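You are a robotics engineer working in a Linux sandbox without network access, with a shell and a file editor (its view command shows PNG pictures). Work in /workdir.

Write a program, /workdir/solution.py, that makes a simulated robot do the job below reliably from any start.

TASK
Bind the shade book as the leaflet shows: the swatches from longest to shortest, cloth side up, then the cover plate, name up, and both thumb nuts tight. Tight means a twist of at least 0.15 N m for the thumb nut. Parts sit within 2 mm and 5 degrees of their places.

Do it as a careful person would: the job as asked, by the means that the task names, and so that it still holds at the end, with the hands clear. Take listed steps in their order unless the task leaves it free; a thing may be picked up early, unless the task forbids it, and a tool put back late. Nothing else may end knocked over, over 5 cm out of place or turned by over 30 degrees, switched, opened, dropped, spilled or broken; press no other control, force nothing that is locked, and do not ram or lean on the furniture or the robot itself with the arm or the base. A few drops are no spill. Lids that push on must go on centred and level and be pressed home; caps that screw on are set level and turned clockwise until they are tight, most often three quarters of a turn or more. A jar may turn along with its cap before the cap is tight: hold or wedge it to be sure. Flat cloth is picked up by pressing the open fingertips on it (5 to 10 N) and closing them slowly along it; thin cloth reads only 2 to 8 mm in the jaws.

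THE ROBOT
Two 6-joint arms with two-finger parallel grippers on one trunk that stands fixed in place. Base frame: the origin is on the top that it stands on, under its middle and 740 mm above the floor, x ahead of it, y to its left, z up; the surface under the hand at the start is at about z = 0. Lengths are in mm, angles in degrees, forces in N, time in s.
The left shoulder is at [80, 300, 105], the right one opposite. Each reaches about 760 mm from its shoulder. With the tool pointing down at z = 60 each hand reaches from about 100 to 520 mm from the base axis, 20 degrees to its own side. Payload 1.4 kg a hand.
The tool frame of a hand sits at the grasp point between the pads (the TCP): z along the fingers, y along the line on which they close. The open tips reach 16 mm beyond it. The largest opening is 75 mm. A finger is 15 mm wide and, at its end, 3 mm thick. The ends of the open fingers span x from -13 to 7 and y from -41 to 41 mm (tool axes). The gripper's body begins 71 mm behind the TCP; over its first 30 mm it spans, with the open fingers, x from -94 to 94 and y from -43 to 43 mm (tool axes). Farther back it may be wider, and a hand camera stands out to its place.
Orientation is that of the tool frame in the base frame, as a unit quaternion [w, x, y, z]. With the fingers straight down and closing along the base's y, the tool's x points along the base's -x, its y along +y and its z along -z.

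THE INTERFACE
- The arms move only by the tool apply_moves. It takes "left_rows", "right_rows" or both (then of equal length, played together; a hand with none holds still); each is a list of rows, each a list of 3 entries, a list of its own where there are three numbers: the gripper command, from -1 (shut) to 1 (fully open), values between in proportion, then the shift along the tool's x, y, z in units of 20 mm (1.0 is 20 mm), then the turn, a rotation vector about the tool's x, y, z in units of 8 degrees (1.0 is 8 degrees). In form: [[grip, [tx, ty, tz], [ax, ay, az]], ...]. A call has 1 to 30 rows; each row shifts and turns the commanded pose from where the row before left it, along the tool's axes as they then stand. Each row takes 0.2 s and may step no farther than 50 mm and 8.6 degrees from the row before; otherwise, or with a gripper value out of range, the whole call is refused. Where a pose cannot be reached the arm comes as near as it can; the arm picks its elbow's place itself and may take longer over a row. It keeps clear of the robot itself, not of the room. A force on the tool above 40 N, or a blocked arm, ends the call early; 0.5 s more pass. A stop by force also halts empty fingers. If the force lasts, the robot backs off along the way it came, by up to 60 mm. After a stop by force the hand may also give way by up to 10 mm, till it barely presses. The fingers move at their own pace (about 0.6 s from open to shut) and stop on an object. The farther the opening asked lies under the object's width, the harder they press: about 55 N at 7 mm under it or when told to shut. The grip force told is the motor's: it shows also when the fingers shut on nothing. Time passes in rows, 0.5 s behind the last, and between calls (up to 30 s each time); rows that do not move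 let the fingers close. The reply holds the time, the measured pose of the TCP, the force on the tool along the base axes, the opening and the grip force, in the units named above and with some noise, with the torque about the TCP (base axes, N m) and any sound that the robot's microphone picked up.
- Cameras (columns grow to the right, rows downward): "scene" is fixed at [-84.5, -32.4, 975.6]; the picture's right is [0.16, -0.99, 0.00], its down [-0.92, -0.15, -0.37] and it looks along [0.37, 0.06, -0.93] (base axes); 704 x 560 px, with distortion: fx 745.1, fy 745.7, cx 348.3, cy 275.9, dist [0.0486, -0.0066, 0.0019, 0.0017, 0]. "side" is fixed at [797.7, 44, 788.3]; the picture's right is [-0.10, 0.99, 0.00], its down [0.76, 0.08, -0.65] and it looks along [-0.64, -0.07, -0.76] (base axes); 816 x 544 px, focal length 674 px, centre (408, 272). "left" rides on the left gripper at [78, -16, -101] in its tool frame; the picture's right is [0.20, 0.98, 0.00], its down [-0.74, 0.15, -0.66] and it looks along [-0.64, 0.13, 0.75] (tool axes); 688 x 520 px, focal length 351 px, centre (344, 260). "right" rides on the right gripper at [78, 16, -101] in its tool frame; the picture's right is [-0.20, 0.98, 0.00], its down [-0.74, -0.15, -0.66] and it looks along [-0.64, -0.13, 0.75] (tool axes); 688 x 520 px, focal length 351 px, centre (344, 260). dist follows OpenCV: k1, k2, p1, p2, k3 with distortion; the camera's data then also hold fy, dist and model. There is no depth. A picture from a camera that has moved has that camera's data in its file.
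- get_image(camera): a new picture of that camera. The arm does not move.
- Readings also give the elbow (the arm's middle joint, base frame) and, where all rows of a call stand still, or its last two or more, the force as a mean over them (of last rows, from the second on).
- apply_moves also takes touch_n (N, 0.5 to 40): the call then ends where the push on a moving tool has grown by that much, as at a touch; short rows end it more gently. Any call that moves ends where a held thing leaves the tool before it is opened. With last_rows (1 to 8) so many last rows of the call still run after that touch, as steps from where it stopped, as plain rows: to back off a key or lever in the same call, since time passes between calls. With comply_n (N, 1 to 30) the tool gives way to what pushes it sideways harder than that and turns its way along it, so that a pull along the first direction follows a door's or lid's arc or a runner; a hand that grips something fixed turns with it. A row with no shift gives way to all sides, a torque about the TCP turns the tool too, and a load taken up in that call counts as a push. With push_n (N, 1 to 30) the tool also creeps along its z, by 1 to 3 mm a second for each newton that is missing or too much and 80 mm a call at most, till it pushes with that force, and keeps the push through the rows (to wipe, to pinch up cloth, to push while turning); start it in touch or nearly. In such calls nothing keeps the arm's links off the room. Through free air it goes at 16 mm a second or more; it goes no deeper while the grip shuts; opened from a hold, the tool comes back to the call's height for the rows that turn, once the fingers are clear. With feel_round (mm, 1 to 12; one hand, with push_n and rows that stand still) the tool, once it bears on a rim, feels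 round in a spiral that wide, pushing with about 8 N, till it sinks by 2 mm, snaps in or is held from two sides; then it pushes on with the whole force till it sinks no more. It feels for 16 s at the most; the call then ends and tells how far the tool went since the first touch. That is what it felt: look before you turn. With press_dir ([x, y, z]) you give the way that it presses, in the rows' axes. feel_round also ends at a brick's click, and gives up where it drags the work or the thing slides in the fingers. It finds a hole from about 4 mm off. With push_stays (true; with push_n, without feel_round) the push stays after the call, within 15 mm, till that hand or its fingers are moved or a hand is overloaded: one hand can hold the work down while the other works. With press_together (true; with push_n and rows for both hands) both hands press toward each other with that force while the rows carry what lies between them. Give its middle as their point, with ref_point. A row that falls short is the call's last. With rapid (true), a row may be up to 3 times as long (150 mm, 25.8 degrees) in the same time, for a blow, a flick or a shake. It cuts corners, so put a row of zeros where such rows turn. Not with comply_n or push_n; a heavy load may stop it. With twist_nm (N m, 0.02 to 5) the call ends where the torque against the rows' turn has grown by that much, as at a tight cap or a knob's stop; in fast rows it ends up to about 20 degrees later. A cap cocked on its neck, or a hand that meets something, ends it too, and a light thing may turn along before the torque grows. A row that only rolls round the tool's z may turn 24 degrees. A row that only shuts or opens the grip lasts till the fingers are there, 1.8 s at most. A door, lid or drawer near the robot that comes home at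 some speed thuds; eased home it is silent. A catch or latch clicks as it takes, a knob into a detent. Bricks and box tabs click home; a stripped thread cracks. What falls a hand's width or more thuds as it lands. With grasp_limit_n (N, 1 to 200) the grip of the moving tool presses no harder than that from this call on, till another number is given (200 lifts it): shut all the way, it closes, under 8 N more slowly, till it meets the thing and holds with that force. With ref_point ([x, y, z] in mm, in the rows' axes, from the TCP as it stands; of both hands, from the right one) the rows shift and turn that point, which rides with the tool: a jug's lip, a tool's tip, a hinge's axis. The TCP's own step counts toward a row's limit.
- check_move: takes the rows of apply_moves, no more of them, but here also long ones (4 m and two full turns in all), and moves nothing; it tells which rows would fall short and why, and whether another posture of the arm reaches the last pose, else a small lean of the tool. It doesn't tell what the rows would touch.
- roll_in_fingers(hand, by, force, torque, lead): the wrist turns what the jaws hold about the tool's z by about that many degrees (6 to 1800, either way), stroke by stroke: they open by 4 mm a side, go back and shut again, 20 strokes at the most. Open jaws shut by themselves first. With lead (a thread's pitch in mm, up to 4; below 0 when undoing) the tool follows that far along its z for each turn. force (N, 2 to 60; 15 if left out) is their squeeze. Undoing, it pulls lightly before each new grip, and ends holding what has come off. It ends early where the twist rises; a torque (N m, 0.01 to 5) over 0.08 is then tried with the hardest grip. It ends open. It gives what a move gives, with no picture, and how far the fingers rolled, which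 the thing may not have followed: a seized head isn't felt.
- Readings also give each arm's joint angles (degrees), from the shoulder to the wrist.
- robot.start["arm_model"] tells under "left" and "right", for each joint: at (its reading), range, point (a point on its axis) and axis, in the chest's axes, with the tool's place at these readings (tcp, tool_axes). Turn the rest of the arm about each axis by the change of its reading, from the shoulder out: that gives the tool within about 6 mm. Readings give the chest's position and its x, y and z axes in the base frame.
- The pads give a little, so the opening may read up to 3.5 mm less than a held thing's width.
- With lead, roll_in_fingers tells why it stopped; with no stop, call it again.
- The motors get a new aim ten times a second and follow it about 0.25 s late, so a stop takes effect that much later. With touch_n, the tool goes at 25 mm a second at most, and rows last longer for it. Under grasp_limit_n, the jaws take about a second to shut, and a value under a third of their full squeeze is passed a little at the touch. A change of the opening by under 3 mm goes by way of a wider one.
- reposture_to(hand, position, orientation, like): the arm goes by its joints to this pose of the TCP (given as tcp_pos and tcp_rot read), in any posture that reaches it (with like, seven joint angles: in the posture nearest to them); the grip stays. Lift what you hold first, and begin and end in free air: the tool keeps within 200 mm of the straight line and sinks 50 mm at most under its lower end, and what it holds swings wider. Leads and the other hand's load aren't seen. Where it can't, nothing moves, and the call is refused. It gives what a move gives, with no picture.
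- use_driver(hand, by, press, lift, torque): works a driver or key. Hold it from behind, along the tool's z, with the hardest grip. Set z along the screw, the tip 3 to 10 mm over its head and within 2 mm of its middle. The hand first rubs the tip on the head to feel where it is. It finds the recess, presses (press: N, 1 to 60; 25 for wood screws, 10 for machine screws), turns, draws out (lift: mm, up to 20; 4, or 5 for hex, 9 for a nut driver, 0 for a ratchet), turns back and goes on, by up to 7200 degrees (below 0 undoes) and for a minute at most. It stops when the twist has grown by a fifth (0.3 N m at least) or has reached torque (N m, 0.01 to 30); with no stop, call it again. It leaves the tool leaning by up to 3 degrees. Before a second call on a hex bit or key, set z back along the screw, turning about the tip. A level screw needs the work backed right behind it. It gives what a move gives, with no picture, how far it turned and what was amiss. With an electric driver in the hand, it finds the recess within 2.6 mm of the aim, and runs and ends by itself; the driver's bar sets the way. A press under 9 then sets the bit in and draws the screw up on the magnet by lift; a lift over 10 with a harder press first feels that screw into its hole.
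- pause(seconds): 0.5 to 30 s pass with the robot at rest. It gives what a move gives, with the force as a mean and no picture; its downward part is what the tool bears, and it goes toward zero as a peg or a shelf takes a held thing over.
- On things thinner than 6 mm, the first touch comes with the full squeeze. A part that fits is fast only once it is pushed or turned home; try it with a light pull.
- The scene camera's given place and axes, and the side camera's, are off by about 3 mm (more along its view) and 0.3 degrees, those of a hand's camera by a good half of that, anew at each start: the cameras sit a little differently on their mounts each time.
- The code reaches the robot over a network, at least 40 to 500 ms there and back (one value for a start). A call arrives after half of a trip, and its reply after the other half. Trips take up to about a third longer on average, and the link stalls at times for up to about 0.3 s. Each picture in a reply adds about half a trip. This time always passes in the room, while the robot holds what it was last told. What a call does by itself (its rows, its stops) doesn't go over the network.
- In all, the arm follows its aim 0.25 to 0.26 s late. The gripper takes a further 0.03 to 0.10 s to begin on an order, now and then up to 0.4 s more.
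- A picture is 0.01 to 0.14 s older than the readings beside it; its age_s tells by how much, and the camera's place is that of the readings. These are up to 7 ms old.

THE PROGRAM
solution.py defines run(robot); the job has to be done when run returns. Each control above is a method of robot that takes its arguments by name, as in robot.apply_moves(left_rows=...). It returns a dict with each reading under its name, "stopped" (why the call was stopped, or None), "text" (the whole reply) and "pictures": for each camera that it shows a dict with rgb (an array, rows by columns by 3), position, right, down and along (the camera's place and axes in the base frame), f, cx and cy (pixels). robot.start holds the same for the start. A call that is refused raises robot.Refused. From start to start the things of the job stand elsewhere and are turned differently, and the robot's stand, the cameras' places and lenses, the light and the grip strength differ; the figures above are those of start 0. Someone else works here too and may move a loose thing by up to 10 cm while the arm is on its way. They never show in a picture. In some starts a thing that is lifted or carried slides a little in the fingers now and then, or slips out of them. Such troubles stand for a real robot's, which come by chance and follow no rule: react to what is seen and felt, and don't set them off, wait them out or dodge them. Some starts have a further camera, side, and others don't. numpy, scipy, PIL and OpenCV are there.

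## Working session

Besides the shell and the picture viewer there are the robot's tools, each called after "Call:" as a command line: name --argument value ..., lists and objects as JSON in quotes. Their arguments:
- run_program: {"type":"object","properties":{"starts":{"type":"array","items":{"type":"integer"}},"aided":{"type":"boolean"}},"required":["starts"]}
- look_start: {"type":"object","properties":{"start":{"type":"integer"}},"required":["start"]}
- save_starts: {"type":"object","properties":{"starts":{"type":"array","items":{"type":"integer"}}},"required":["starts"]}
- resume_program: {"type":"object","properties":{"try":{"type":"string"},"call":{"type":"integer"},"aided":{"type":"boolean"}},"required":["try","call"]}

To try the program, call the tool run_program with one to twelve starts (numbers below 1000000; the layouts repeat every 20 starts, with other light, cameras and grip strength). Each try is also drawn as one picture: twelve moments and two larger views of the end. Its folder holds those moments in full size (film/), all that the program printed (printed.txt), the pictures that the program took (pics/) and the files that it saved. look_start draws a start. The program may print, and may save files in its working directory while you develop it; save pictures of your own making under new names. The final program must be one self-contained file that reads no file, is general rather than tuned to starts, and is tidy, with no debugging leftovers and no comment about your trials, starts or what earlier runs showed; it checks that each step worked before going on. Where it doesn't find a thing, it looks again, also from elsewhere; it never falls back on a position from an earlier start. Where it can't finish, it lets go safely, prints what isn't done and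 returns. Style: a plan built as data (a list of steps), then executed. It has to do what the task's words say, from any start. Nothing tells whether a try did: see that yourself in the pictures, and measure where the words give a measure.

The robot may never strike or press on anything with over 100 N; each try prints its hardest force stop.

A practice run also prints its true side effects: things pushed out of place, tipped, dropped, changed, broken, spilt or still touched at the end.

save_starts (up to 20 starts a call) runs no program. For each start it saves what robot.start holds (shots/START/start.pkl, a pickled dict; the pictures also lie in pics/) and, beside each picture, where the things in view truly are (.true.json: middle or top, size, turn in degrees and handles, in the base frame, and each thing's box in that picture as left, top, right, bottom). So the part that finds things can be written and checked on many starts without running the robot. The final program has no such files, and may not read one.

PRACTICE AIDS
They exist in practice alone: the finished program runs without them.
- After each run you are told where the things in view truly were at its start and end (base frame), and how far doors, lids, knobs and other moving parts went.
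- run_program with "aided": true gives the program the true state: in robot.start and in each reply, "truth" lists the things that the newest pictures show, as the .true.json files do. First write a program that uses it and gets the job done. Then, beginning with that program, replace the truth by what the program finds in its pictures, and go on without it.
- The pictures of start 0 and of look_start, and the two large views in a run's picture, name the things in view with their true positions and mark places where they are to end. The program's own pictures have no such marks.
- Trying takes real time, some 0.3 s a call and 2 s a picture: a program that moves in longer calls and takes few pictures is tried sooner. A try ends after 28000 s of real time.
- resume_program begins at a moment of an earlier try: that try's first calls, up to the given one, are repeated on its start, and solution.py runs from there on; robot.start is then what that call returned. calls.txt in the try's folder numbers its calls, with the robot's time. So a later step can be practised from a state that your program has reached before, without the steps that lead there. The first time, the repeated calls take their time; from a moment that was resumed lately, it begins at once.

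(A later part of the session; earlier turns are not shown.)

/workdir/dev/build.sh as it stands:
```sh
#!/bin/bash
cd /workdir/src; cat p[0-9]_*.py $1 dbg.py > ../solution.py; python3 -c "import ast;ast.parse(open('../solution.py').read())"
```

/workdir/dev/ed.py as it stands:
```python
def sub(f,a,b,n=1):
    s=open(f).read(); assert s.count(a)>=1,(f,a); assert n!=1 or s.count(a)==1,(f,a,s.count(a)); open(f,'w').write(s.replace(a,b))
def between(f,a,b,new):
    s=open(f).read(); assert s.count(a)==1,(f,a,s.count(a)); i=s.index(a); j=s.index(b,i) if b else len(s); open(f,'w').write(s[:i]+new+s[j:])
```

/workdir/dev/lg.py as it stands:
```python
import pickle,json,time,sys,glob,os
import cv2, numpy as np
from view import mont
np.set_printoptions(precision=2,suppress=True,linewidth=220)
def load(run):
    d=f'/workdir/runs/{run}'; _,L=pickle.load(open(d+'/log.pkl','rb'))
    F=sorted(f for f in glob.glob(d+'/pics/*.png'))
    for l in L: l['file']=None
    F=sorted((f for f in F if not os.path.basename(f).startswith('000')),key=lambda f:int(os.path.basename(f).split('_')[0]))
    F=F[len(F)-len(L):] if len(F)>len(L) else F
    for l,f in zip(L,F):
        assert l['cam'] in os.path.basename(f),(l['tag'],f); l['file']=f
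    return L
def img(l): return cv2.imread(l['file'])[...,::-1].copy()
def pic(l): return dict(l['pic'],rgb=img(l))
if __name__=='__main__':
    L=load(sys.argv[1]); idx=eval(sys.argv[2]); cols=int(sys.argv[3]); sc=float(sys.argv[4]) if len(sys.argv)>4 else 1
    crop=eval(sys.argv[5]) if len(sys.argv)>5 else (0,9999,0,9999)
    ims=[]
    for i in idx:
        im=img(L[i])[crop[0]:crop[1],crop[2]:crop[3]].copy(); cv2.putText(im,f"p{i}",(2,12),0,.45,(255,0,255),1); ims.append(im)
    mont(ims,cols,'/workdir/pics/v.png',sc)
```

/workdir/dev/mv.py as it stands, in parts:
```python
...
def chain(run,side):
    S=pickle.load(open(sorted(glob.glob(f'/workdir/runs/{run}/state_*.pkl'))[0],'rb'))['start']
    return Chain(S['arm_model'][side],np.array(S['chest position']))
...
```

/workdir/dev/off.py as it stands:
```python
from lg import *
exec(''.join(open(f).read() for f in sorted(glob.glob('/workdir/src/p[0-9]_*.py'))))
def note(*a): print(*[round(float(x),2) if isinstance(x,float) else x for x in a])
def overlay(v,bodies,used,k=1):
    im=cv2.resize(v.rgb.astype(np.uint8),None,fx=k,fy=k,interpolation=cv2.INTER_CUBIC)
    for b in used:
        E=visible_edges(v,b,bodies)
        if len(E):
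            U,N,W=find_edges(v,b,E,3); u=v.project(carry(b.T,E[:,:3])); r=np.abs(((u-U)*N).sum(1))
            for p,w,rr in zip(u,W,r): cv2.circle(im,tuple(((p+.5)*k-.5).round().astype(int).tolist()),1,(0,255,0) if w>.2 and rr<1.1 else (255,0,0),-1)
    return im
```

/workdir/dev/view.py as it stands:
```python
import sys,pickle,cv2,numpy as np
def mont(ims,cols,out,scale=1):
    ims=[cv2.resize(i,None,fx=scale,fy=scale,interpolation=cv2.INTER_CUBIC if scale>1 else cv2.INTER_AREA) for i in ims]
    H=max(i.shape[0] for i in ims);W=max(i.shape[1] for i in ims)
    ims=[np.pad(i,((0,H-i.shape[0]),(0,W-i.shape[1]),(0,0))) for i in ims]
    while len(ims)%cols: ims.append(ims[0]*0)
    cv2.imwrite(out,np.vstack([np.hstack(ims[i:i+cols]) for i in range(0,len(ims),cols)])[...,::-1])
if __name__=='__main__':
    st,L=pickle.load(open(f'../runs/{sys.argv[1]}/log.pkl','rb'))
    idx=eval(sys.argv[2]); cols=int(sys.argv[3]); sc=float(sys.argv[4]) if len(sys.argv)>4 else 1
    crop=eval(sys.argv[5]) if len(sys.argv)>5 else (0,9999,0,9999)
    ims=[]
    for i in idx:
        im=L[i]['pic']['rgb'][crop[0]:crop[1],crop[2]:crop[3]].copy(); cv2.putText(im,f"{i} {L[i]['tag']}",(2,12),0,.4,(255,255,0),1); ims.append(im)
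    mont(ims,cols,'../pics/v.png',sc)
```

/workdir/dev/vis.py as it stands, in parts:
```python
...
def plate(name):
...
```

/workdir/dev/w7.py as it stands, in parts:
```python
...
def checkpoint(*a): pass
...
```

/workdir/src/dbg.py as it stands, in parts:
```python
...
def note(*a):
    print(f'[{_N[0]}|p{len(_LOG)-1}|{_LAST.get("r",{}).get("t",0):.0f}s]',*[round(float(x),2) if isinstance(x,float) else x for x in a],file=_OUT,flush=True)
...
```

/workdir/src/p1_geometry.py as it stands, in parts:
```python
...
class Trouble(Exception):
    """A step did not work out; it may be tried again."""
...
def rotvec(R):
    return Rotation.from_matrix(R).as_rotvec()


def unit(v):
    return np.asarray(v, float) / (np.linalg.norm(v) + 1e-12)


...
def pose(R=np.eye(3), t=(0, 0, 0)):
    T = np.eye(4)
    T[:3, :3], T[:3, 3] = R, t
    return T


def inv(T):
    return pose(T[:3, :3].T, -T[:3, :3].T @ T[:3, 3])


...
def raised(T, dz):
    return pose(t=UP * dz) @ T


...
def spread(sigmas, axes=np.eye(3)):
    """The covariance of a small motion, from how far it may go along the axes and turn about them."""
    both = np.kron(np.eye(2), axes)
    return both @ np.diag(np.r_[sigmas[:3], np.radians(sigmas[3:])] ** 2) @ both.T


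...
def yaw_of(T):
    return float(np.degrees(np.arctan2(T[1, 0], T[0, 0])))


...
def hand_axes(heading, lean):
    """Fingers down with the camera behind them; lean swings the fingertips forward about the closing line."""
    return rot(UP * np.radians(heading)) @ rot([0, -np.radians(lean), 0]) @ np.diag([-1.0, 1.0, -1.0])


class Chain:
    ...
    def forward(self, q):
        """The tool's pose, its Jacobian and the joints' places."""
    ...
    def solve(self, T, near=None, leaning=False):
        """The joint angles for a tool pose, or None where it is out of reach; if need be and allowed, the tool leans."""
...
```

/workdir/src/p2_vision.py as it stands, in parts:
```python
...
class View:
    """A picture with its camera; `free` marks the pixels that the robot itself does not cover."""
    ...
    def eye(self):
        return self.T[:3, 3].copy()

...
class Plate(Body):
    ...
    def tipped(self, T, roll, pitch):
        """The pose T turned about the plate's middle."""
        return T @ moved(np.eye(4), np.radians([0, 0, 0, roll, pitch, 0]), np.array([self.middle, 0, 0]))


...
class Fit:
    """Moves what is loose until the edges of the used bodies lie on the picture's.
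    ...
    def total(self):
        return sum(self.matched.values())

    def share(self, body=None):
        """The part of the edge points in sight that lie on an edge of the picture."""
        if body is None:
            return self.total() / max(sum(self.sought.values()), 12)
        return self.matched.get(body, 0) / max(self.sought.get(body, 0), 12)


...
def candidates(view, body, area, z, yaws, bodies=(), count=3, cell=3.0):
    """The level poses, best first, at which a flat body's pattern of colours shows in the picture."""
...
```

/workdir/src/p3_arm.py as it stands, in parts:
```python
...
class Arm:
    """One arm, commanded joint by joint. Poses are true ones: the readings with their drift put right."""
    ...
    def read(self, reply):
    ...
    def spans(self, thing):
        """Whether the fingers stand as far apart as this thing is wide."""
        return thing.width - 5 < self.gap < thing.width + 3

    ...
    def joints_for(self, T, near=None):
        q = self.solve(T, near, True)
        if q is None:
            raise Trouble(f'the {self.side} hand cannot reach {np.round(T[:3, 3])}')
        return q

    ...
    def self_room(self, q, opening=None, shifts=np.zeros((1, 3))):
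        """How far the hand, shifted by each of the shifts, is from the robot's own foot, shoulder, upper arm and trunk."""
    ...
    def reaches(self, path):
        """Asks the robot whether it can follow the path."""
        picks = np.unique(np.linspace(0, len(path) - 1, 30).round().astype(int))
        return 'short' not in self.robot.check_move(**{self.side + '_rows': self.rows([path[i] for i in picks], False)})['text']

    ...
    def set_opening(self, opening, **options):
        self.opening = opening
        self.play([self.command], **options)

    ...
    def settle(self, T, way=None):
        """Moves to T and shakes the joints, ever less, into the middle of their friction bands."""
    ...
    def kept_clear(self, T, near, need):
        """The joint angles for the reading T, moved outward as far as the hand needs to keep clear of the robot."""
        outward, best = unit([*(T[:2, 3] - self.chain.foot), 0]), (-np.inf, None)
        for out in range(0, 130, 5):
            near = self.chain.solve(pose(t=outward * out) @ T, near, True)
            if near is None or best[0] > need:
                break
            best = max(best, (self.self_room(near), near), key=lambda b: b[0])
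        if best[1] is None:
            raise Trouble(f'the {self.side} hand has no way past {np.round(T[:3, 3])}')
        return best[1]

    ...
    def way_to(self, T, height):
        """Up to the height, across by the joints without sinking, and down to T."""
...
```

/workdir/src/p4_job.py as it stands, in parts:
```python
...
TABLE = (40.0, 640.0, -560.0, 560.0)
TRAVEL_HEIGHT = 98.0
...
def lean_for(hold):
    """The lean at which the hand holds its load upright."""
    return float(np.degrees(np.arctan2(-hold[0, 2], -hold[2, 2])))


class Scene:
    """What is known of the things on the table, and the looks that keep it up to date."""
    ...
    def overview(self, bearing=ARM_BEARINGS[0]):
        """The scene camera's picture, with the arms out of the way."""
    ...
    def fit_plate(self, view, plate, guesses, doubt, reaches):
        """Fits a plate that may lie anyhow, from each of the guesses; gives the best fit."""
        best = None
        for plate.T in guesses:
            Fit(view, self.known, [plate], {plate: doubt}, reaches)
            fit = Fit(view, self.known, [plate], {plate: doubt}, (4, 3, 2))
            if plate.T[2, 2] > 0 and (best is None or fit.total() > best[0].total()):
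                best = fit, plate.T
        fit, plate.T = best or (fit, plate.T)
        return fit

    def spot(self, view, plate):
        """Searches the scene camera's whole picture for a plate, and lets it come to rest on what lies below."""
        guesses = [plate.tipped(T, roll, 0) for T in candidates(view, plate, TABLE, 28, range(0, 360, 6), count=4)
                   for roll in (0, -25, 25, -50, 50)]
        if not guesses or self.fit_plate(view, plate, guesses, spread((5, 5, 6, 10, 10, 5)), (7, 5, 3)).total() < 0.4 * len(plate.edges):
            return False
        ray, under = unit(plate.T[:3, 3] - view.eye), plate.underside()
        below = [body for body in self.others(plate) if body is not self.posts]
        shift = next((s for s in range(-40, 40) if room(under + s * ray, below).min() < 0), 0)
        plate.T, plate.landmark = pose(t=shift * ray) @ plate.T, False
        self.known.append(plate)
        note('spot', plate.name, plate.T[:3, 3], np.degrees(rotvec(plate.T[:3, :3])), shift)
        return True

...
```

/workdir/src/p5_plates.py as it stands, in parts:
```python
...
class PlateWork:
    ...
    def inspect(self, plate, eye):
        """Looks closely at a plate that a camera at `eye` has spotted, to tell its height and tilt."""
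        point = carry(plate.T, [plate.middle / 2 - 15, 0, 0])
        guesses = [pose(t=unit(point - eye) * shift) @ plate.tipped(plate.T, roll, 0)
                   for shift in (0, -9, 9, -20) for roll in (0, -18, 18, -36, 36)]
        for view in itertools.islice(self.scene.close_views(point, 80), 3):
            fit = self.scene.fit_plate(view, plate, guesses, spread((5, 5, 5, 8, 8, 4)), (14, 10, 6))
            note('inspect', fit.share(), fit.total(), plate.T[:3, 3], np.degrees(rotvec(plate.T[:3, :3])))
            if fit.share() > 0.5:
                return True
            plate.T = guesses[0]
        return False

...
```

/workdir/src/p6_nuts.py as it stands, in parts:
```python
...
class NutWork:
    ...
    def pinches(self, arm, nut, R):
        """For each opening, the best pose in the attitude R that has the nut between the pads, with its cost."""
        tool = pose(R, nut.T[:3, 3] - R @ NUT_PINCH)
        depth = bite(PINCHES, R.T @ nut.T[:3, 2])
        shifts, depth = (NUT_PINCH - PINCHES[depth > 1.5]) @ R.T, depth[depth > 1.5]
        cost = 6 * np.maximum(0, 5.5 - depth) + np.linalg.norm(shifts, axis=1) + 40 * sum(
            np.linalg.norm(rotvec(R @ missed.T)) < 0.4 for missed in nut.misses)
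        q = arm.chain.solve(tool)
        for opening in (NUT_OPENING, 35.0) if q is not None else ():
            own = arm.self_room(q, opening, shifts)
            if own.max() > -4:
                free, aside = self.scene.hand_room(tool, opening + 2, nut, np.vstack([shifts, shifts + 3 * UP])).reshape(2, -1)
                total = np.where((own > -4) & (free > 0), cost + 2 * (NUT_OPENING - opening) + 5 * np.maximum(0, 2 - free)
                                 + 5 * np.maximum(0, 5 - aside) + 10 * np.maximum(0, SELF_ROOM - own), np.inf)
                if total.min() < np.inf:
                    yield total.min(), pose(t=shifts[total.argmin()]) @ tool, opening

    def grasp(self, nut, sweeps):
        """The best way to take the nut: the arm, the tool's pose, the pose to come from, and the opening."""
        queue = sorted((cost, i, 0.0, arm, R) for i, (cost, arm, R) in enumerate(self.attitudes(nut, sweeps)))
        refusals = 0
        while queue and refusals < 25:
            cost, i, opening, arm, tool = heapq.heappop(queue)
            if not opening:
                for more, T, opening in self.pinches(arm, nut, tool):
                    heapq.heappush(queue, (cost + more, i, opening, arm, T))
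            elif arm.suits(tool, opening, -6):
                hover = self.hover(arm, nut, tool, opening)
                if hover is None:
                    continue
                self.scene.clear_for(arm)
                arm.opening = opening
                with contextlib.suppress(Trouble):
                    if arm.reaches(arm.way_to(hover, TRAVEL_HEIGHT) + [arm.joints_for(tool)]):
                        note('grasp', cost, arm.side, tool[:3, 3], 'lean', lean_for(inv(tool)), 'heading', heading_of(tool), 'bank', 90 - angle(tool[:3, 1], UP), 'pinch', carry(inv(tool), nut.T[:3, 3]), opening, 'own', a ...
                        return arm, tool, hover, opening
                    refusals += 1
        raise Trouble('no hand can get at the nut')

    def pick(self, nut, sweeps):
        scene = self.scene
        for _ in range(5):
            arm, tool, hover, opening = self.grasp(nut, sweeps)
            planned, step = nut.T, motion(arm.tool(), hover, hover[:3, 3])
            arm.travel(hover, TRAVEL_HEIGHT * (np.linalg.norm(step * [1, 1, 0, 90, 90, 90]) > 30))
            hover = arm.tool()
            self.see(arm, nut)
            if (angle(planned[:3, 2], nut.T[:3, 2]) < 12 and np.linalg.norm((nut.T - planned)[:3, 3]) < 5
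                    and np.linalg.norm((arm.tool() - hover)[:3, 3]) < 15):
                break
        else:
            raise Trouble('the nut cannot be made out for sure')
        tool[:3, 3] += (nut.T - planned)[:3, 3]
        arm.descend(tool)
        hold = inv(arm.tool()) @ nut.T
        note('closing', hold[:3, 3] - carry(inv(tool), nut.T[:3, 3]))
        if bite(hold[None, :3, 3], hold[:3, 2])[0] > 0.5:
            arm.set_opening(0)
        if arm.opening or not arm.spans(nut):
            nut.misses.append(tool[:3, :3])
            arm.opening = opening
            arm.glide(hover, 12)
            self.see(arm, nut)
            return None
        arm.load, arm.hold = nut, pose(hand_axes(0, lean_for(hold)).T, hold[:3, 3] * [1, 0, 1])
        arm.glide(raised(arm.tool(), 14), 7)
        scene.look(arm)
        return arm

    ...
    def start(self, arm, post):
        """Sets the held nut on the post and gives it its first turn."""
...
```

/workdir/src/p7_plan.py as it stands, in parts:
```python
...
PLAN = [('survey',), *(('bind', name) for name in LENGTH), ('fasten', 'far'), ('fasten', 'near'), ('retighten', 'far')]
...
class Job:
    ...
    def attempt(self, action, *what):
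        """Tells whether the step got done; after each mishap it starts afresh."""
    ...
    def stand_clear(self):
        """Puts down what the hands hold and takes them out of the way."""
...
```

View /workdir/pics/v.png

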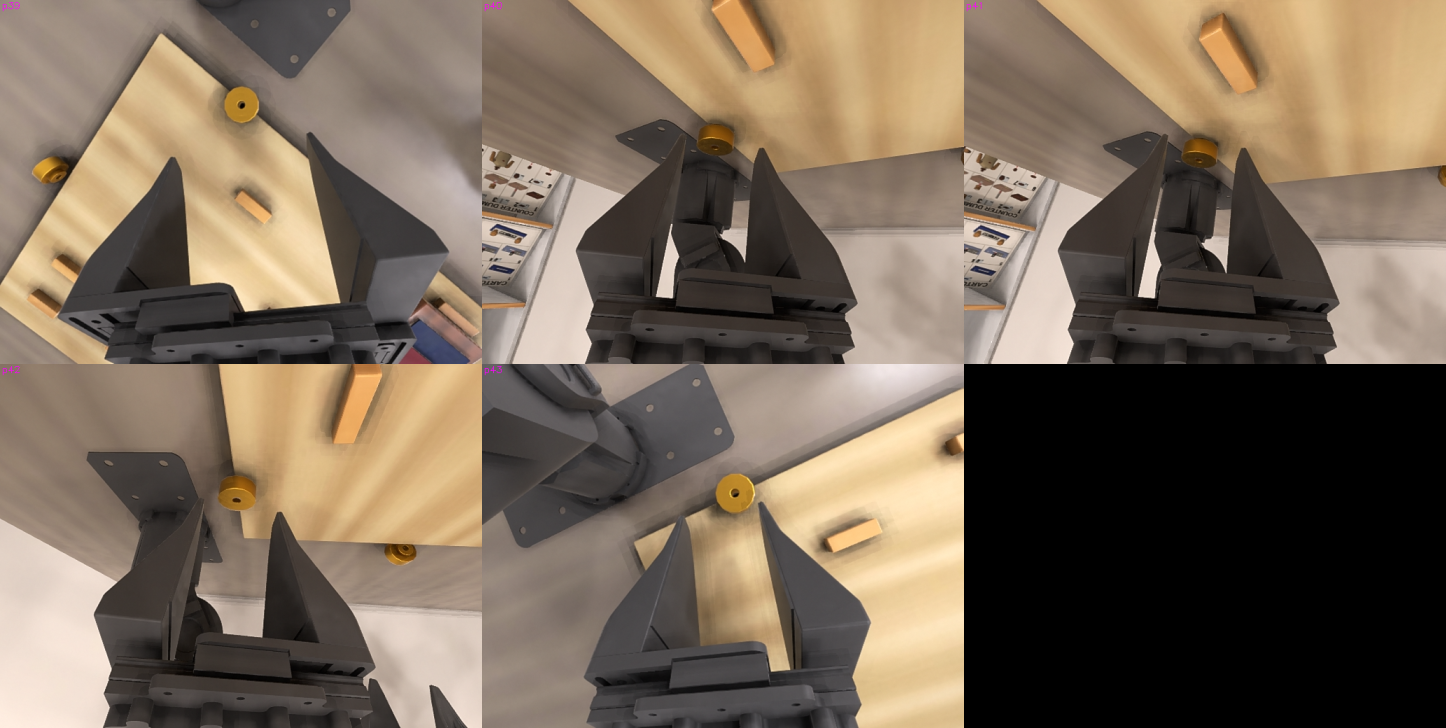

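```bash
cd /workdir/dev; cat > x1.py <<'E'
from off import *
exec(open('../src/dbg.py').read().split('_look=Scene.look')[0].split('_LOG=[]')[0])
S=pickle.load(open('../runs/018_start80/state_225.pkl','rb'))
class R: Refused=KeyError; start=S['start']
a=Arm(R,'right',S['start']); v,d,l=S['arms'][0]; vars(a).update(v); vars(a.drift).update(d)
print(np.degrees(a.chain.limits).T, np.degrees(a.joints))
T=a.chain.forward(a.joints)[0]
q=a.joints
for dz in range(0,70,10):
    for out in (0,10,20,40):
        s=a.chain.solve(pose(t=out*unit([*(T[:2,3]-a.chain.foot),0]))@raised(T,dz),q,True)
        print(dz,out,None if s is None else (np.degrees(s),a.self_room(s)))
E
python3 x1.py
```

```text
[[-145.  -85.   30.  -85.    5. -115.]
 [ 170.  115.  172.   85.  175.  115.]] [  8.8  12.6 128.   78.   76.3  17.5]
0 0 (array([  8.8,  12.6, 128. ,  78. ,  76.3,  17.5]), array(31.76))
0 10 (array([  9.88,  14.23, 125.83,  78.33,  75.63,  18.37]), array(41.55))
0 20 (array([ 10.88,  15.86, 123.6 ,  78.72,  75.01,  19.19]), array(51.4))
0 40 (array([ 12.68,  19.14, 118.97,  79.67,  73.9 ,  20.66]), array(65.99))
10 0 (array([  8.8 ,  11.22, 126.95,  80.43,  76.3 ,  17.5 ]), array(30.84))
10 10 (array([  9.88,  12.89, 124.8 ,  80.7 ,  75.63,  18.37]), array(40.75))
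10 20 (array([ 10.88,  14.56, 122.58,  81.04,  75.01,  19.19]), array(50.69))
10 40 (array([ 12.68,  17.92, 117.97,  81.9 ,  73.9 ,  20.66]), array(65.74))
20 0 (array([  8.8 ,   9.93, 125.82,  82.85,  76.3 ,  17.5 ]), array(30.81))
20 10 (array([  9.88,  11.64, 123.68,  83.07,  75.63,  18.37]), array(40.67))
20 20 (array([ 10.88,  13.34, 121.48,  83.36,  75.01,  19.19]), array(50.49))
20 40 (array([ 12.69,  16.77, 116.89,  84.13,  73.9 ,  20.66]), array(65.64))
30 0 (array([  8.51,   7.65, 125.01,  84.76,  75.94,  16.83]), array(29.06))
30 10 (array([  9.61,   9.4 , 122.92,  84.89,  75.27,  17.73]), array(38.87))
30 20 (array([ 10.37,  10.07, 121.23,  84.5 ,  74.29,  17.96]), array(48.7))
30 40 (array([ 12.24,  13.58, 116.78,  84.99,  73.2 ,  19.54]), array(63.39))
40 0 (array([  6.84,   1.25, 125.63,  84.85,  73.96,  13.31]), array(28.35))
40 10 (array([  8.06,   3.04, 123.72,  84.67,  73.31,  14.4 ]), array(38.18))
40 20 (array([  9.2 ,   4.83, 121.74,  84.56,  72.73,  15.42]), array(47.81))
40 40 (array([ 11.23,   8.43, 117.58,  84.57,  71.69,  17.25]), array(59.04))
50 0 None
50 10 None
50 20 (array([  7.82,  -0.15, 122.05,  84.75,  70.97,  12.74]), array(43.36))
50 40 (array([ 10.35,   4.51, 117.66,  84.91,  70.43,  15.46]), array(56.11))
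60 0 None
60 10 None
60 20 None
60 40 None
```

```bash
cd /workdir/dev; cat > x2.py <<'E'
from off import *
from view import mont
L=load('018_start90'); S=pickle.load(open('../runs/018_start90/state_11.pkl','rb'))
class R: Refused=KeyError; start=S['start']
sc=Scene(R); B=[sc.board,sc.back,sc.posts,sc.leaflet,*sc.plates.values()]
for b,T in zip(B,S['T']): vars(b).update(T)
sc.known=[B[i] for i in S['known']]
l=L[3]; v=View(pic(l)); v.T=l['T']; p=sc.plates['blue']
print([t for t in l['truth'] if 'blue' in str(t)])
ims=[]
for T in candidates(v,p,TABLE,28,range(0,360,6),count=4):
    for roll in (0,-25,25):
        f=sc.fit_plate(v,p,[p.tipped(T,roll,0)],spread((5,5,6,10,10,5)),(7,5,3))
        print(T[:3,3],round(yaw_of(T)),roll,'->',p.T[:3,3],np.degrees(rotvec(p.T[:3,:3])),round(f.total()),f.sought.get(p),len(p.edges))
        if roll==0: ims.append(overlay(v,sc.known,[p],3)[300:850,680:1080])
mont(ims,4,'/workdir/pics/v.png',1)
E
python3 x2.py
```

```text
[{'name': 'blue swatch', 'centre': [338.0, 74.0, 49.0], 'size': [56.0, 238.0, 3.0], 'yaw': -90.0, 'tilt': 12, 'foot_top_z': [23.0, 74.0]}]
[423.  79.  28.] 0 0 -> [423.16  80.36  35.89] [  0.57 -18.63  -0.84] 84 107 203
[423.  79.  28.] 0 -25 -> [423.47  82.08  34.3 ] [-12.81 -14.6   -2.61] 68 98 203
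[423.  79.  28.] 0 25 -> [423.31  80.61  34.53] [ 17.75 -15.85   3.5 ] 65 96 203
[489.  79.  28.] 0 0 -> [483.    82.28  26.1 ] [ 0.48 -5.61  0.27] 52 149 203
[489.  79.  28.] 0 -25 -> [482.98  77.96  24.58] [-12.98  -5.74  -0.96] 30 110 203
[489.  79.  28.] 0 25 -> [482.5   80.51  26.03] [ 16.09 -14.36  -0.55] 21 85 203
[251.  79.  28.] 180 0 -> [247.13  77.95  32.35] [   2.89    3.86 -178.99] 88 188 203
[251.  79.  28.] 180 -25 -> [246.86  77.88  31.92] [   3.53    3.67 -179.01] 89 188 203
[251.  79.  28.] 180 25 -> [247.88  78.05  31.14] [   2.63    3.62 -178.96] 86 180 203
[188.  79.  28.] 180 0 -> [184.49  77.28  28.41] [  14.28    2.97 -178.88] 93 203 203
[188.  79.  28.] 180 -25 -> [183.93  77.33  27.86] [  16.6     9.18 -178.17] 93 195 203
[188.  79.  28.] 180 25 -> [183.27  77.4   28.03] [-19.01   5.47 178.73] 93 195 203
```

View /workdir/pics/v.png

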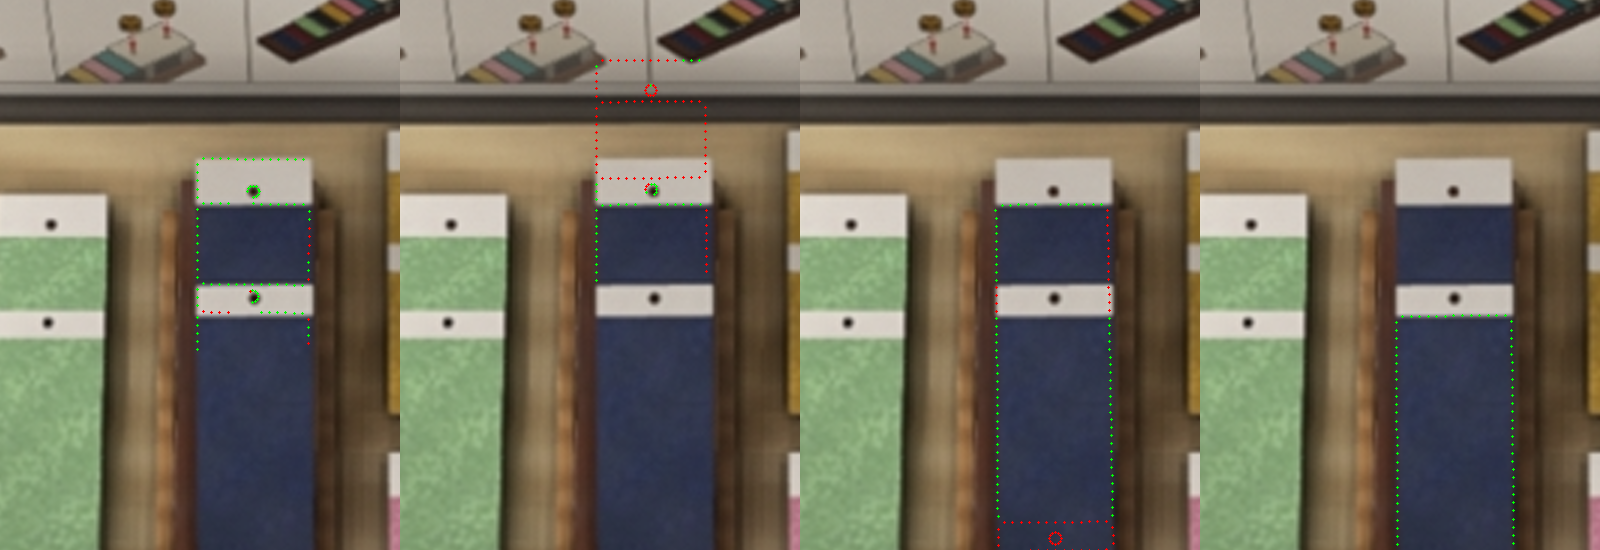

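```bash
cd /workdir/src; PYTHONPATH=../dev python3 - <<'E'
from ed import *
f='p1_geometry.py'
s=open(f).read()
s=s.rstrip('\n')+'''

    def solve_place(self, point, q):
        """The joint angles that bring the tool to a point with the wrist left as it is, or None."""
        for _ in range(25):
            now, J, _ = self.forward(q)
            error, J = point - now[:3, 3], J[:3] * [1, 1, 1, 0, 0, 0]
            if np.linalg.norm(error) < 0.1:
                return q
            q = np.clip(q + np.linalg.solve(J.T @ J + 16 * np.eye(6), J.T @ error), *self.limits.T)
        return None
'''
open(f,'w').write(s)
f='p3_arm.py'
sub(f,'''            near = self.chain.solve(pose(t=outward * out) @ T, near, True)
            if near is None or best[0] > need:
                break
            best = max(best, (self.self_room(near), near), key=lambda b: b[0])
''','''            q = self.chain.solve(pose(t=outward * out) @ T, near, True)
            near = self.chain.solve_place(T[:3, 3] + outward * out, near) if q is None else q
            if near is not None:
                best = max(best, (self.self_room(near), near), key=lambda b: b[0])
            if near is None or best[0] > need:
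                break
''')
f='p4_job.py'
sub(f,'''"""Fits a plate that may lie anyhow, from each of the guesses; gives the best fit."""''','''"""Fits a plate that may lie anyhow on top of the rest, from each of the guesses; gives the best fit."""''')
sub(f,'''            Fit(view, self.known, [plate], {plate: doubt}, reaches)
            fit = Fit(view, self.known, [plate], {plate: doubt}, (4, 3, 2))
''','''            Fit(view, [], [plate], {plate: doubt}, reaches)
            fit = Fit(view, [], [plate], {plate: doubt}, (4, 3, 2))
''')
sub(f,'''        guesses = [plate.tipped(T, roll, 0) for T in candidates(view, plate, TABLE, 28, range(0, 360, 6), count=4)
                   for roll in (0, -25, 25, -50, 50)]
''','''        guesses = [pose(t=unit(view.eye - T[:3, 3]) * rise) @ plate.tipped(T, roll, 0)
                   for T in candidates(view, plate, TABLE, 28, range(0, 360, 6), count=4)
                   for rise, roll in ((0, 0), (25, 0), (8, -25), (8, 25), (8, -50), (8, 50))]
''')
f='p5_plates.py'
sub(f,"if fit.share() > 0.5:\n                return True","if fit.share() > 0.62:\n                return True")
f='p6_nuts.py'
sub(f,'''+ 40 * sum(
            np.linalg.norm(rotvec(R @ missed.T)) < 0.4 for missed in nut.misses)''','''+ sum(
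            25 + 40 * (np.linalg.norm(rotvec(R @ missed.T)) < 0.4) for by, missed in nut.misses if by is arm)''')
sub(f,"nut.misses.append(tool[:3, :3])","nut.misses.append((arm, tool[:3, :3]))")
sub(f,'''        refusals = 0
        while queue and refusals < 25:
            cost, i, opening, arm, tool = heapq.heappop(queue)
''','''        refused = []
        while queue:
            cost, i, opening, arm, tool = heapq.heappop(queue)
            if refused.count(arm) > 15:
                continue
''')
sub(f,"refusals += 1","refused.append(arm)")
sub(f,"arm.reaches(arm.way_to(hover, TRAVEL_HEIGHT) + [arm.joints_for(tool)])","arm.reaches(arm.way_to(hover, TRAVEL_HEIGHT) + [arm.joints_for(T) for T in (tool, raised(tool, -7))])")
E
cd ../dev; cat >> x2.py <<'E'
t=time.time(); print(sc.spot(v,p),time.time()-t)
E
python3 x2.py | tail -8; cat >> x1.py <<'E'
w=a.way_to(pose(hand_axes(-30,10),(340,-450,140)),105)
for q in w: T=a.chain.forward(q)[0]; print(np.degrees(q),T[:3,3],round(lean_for(inv(T))),a.self_room(q).round())
E
python3 x1.py | tail -20
```

```text
[251.  79.  28.] 180 0 -> [247.19  77.95  32.35] [   2.81    3.82 -178.99] 89 190 203
[251.  79.  28.] 180 -25 -> [247.25  78.11  32.3 ] [   2.87   19.61 -177.7 ] 74 190 203
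[251.  79.  28.] 180 25 -> [247.05  77.91  32.7 ] [   3.01   -4.4  -179.04] 88 190 203
[188.  79.  28.] 180 0 -> [184.49  77.28  28.43] [  14.29    3.02 -178.87] 93 203 203
[188.  79.  28.] 180 -25 -> [183.6   77.26  28.27] [  17.33   11.39 -177.82] 93 195 203
[188.  79.  28.] 180 25 -> [182.64  77.49  28.45] [-21.45   7.53 178.07] 92 195 203
spot blue [413.72  78.61  60.88] [  1.72 -10.25   0.3 ] 4
True 2.401637554168701
50 10 None
50 20 (array([  7.82,  -0.15, 122.05,  84.75,  70.97,  12.74]), array(43.36))
50 40 (array([ 10.35,   4.51, 117.66,  84.91,  70.43,  15.46]), array(56.11))
60 0 None
60 10 None
60 20 None
60 40 None
[  8.8   10.3  126.16  82.14  76.3   17.5 ] [ 152.57 -232.88   73.23] -41 31.0
[  7.88   5.04 125.27  84.81  75.18  15.45] [ 152.57 -232.88   90.3 ] -38 29.0
[  7.88  -7.32 125.56  84.81  75.18  15.45] [ 152.57 -232.88  107.38] -26 27.0
[  7.04  -6.89 124.48  84.66  75.59  15.13] [ 158.88 -234.97  108.21] -25 32.0
[  4.58  -5.63 121.38  84.15  76.78  14.19] [ 177.07 -242.    110.63] -23 43.0
[  0.76  -3.59 116.63  83.22  78.63  12.74] [ 204.89 -255.85  114.38] -18 49.0
[ -4.05  -0.93 110.79  81.8   80.97  10.91] [ 238.38 -278.29  119.11] -13 58.0
[ -9.39   2.09 104.58  79.91  83.56   8.88] [ 272.44 -309.43  124.36] -8 69.0
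[-14.72   5.13  98.69  77.67  86.15   6.84] [ 302.12 -346.71  129.6 ] -2 81.0
[-19.54   7.84  93.72  75.34  88.48   5.01] [ 324.18 -385.04  134.34] 3 93.0
[-23.36   9.95  90.04  73.27  90.34   3.56] [ 337.98 -418.18  138.09] 7 104.0
[-25.81  11.28  87.8   71.83  91.53   2.62] [ 344.96 -440.54  140.5 ] 9 110.0
[-26.65  11.74  87.06  71.31  91.94   2.3 ] [ 346.99 -448.41  141.33] 10 113.0
```

```bash
cd /workdir/dev; cat > d1.py <<'E'


_thread=Scene.thread; _DROPPED=set(); _RNG=[None]
def _thread2(self,arm,meet,span,sunk):
    if isinstance(arm.load,Plate) and arm.load.name not in _DROPPED:
        _DROPPED.add(arm.load.name); r=_RNG[0]
        T=raised(meet,16)@inv(arm.hold); way=arm.way_to(T,TRAVEL_HEIGHT+4)
        if r.random()<0.15:
            arm.settle(T,way); way=[arm.command]; k=1
        else: k=int(r.integers(2,len(way)+1))
        path=(way+[way[-1]]*3)[:k+2]
        rows=arm.rows(path); 
        for row in rows[-3:]: row[0]=0.75
        for i in range(0,len(rows),30):
            rep=arm.robot.apply_moves(**{arm.side+'_rows':rows[i:i+30]}); arm.read(rep)
            if rep['stopped']: break
        arm.command=arm.joints if rep['stopped'] else path[-1]
        note('DROP',arm.load.name,k,len(way),arm.tool()[:3,3])
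        load,arm.load=arm.load,None
        arm.set_opening(0); arm.load=load
        if arm.spans(load): return _thread(self,arm,meet,span,sunk)
        raise Trouble('dropped on purpose')
    return _thread(self,arm,meet,span,sunk)
Scene.thread=_thread2
def run(robot):
    _RNG[0]=np.random.default_rng(int(abs(robot.start['right_tcp_pos'][2]*1000+robot.start['left_tcp_pos'][0]*10)))
    job=Job(robot); fails=0
    for step in PLAN[:9]:
        if not job.attempt(*step):
            print('FAILED',step); note('FAILED',step); fails+=1
            if fails>1: break
        checkpoint(job,step)
    job.stand_clear(); job.scene.overview()
E
./build.sh ../dev/d1.py
```

```text
(no output)
```

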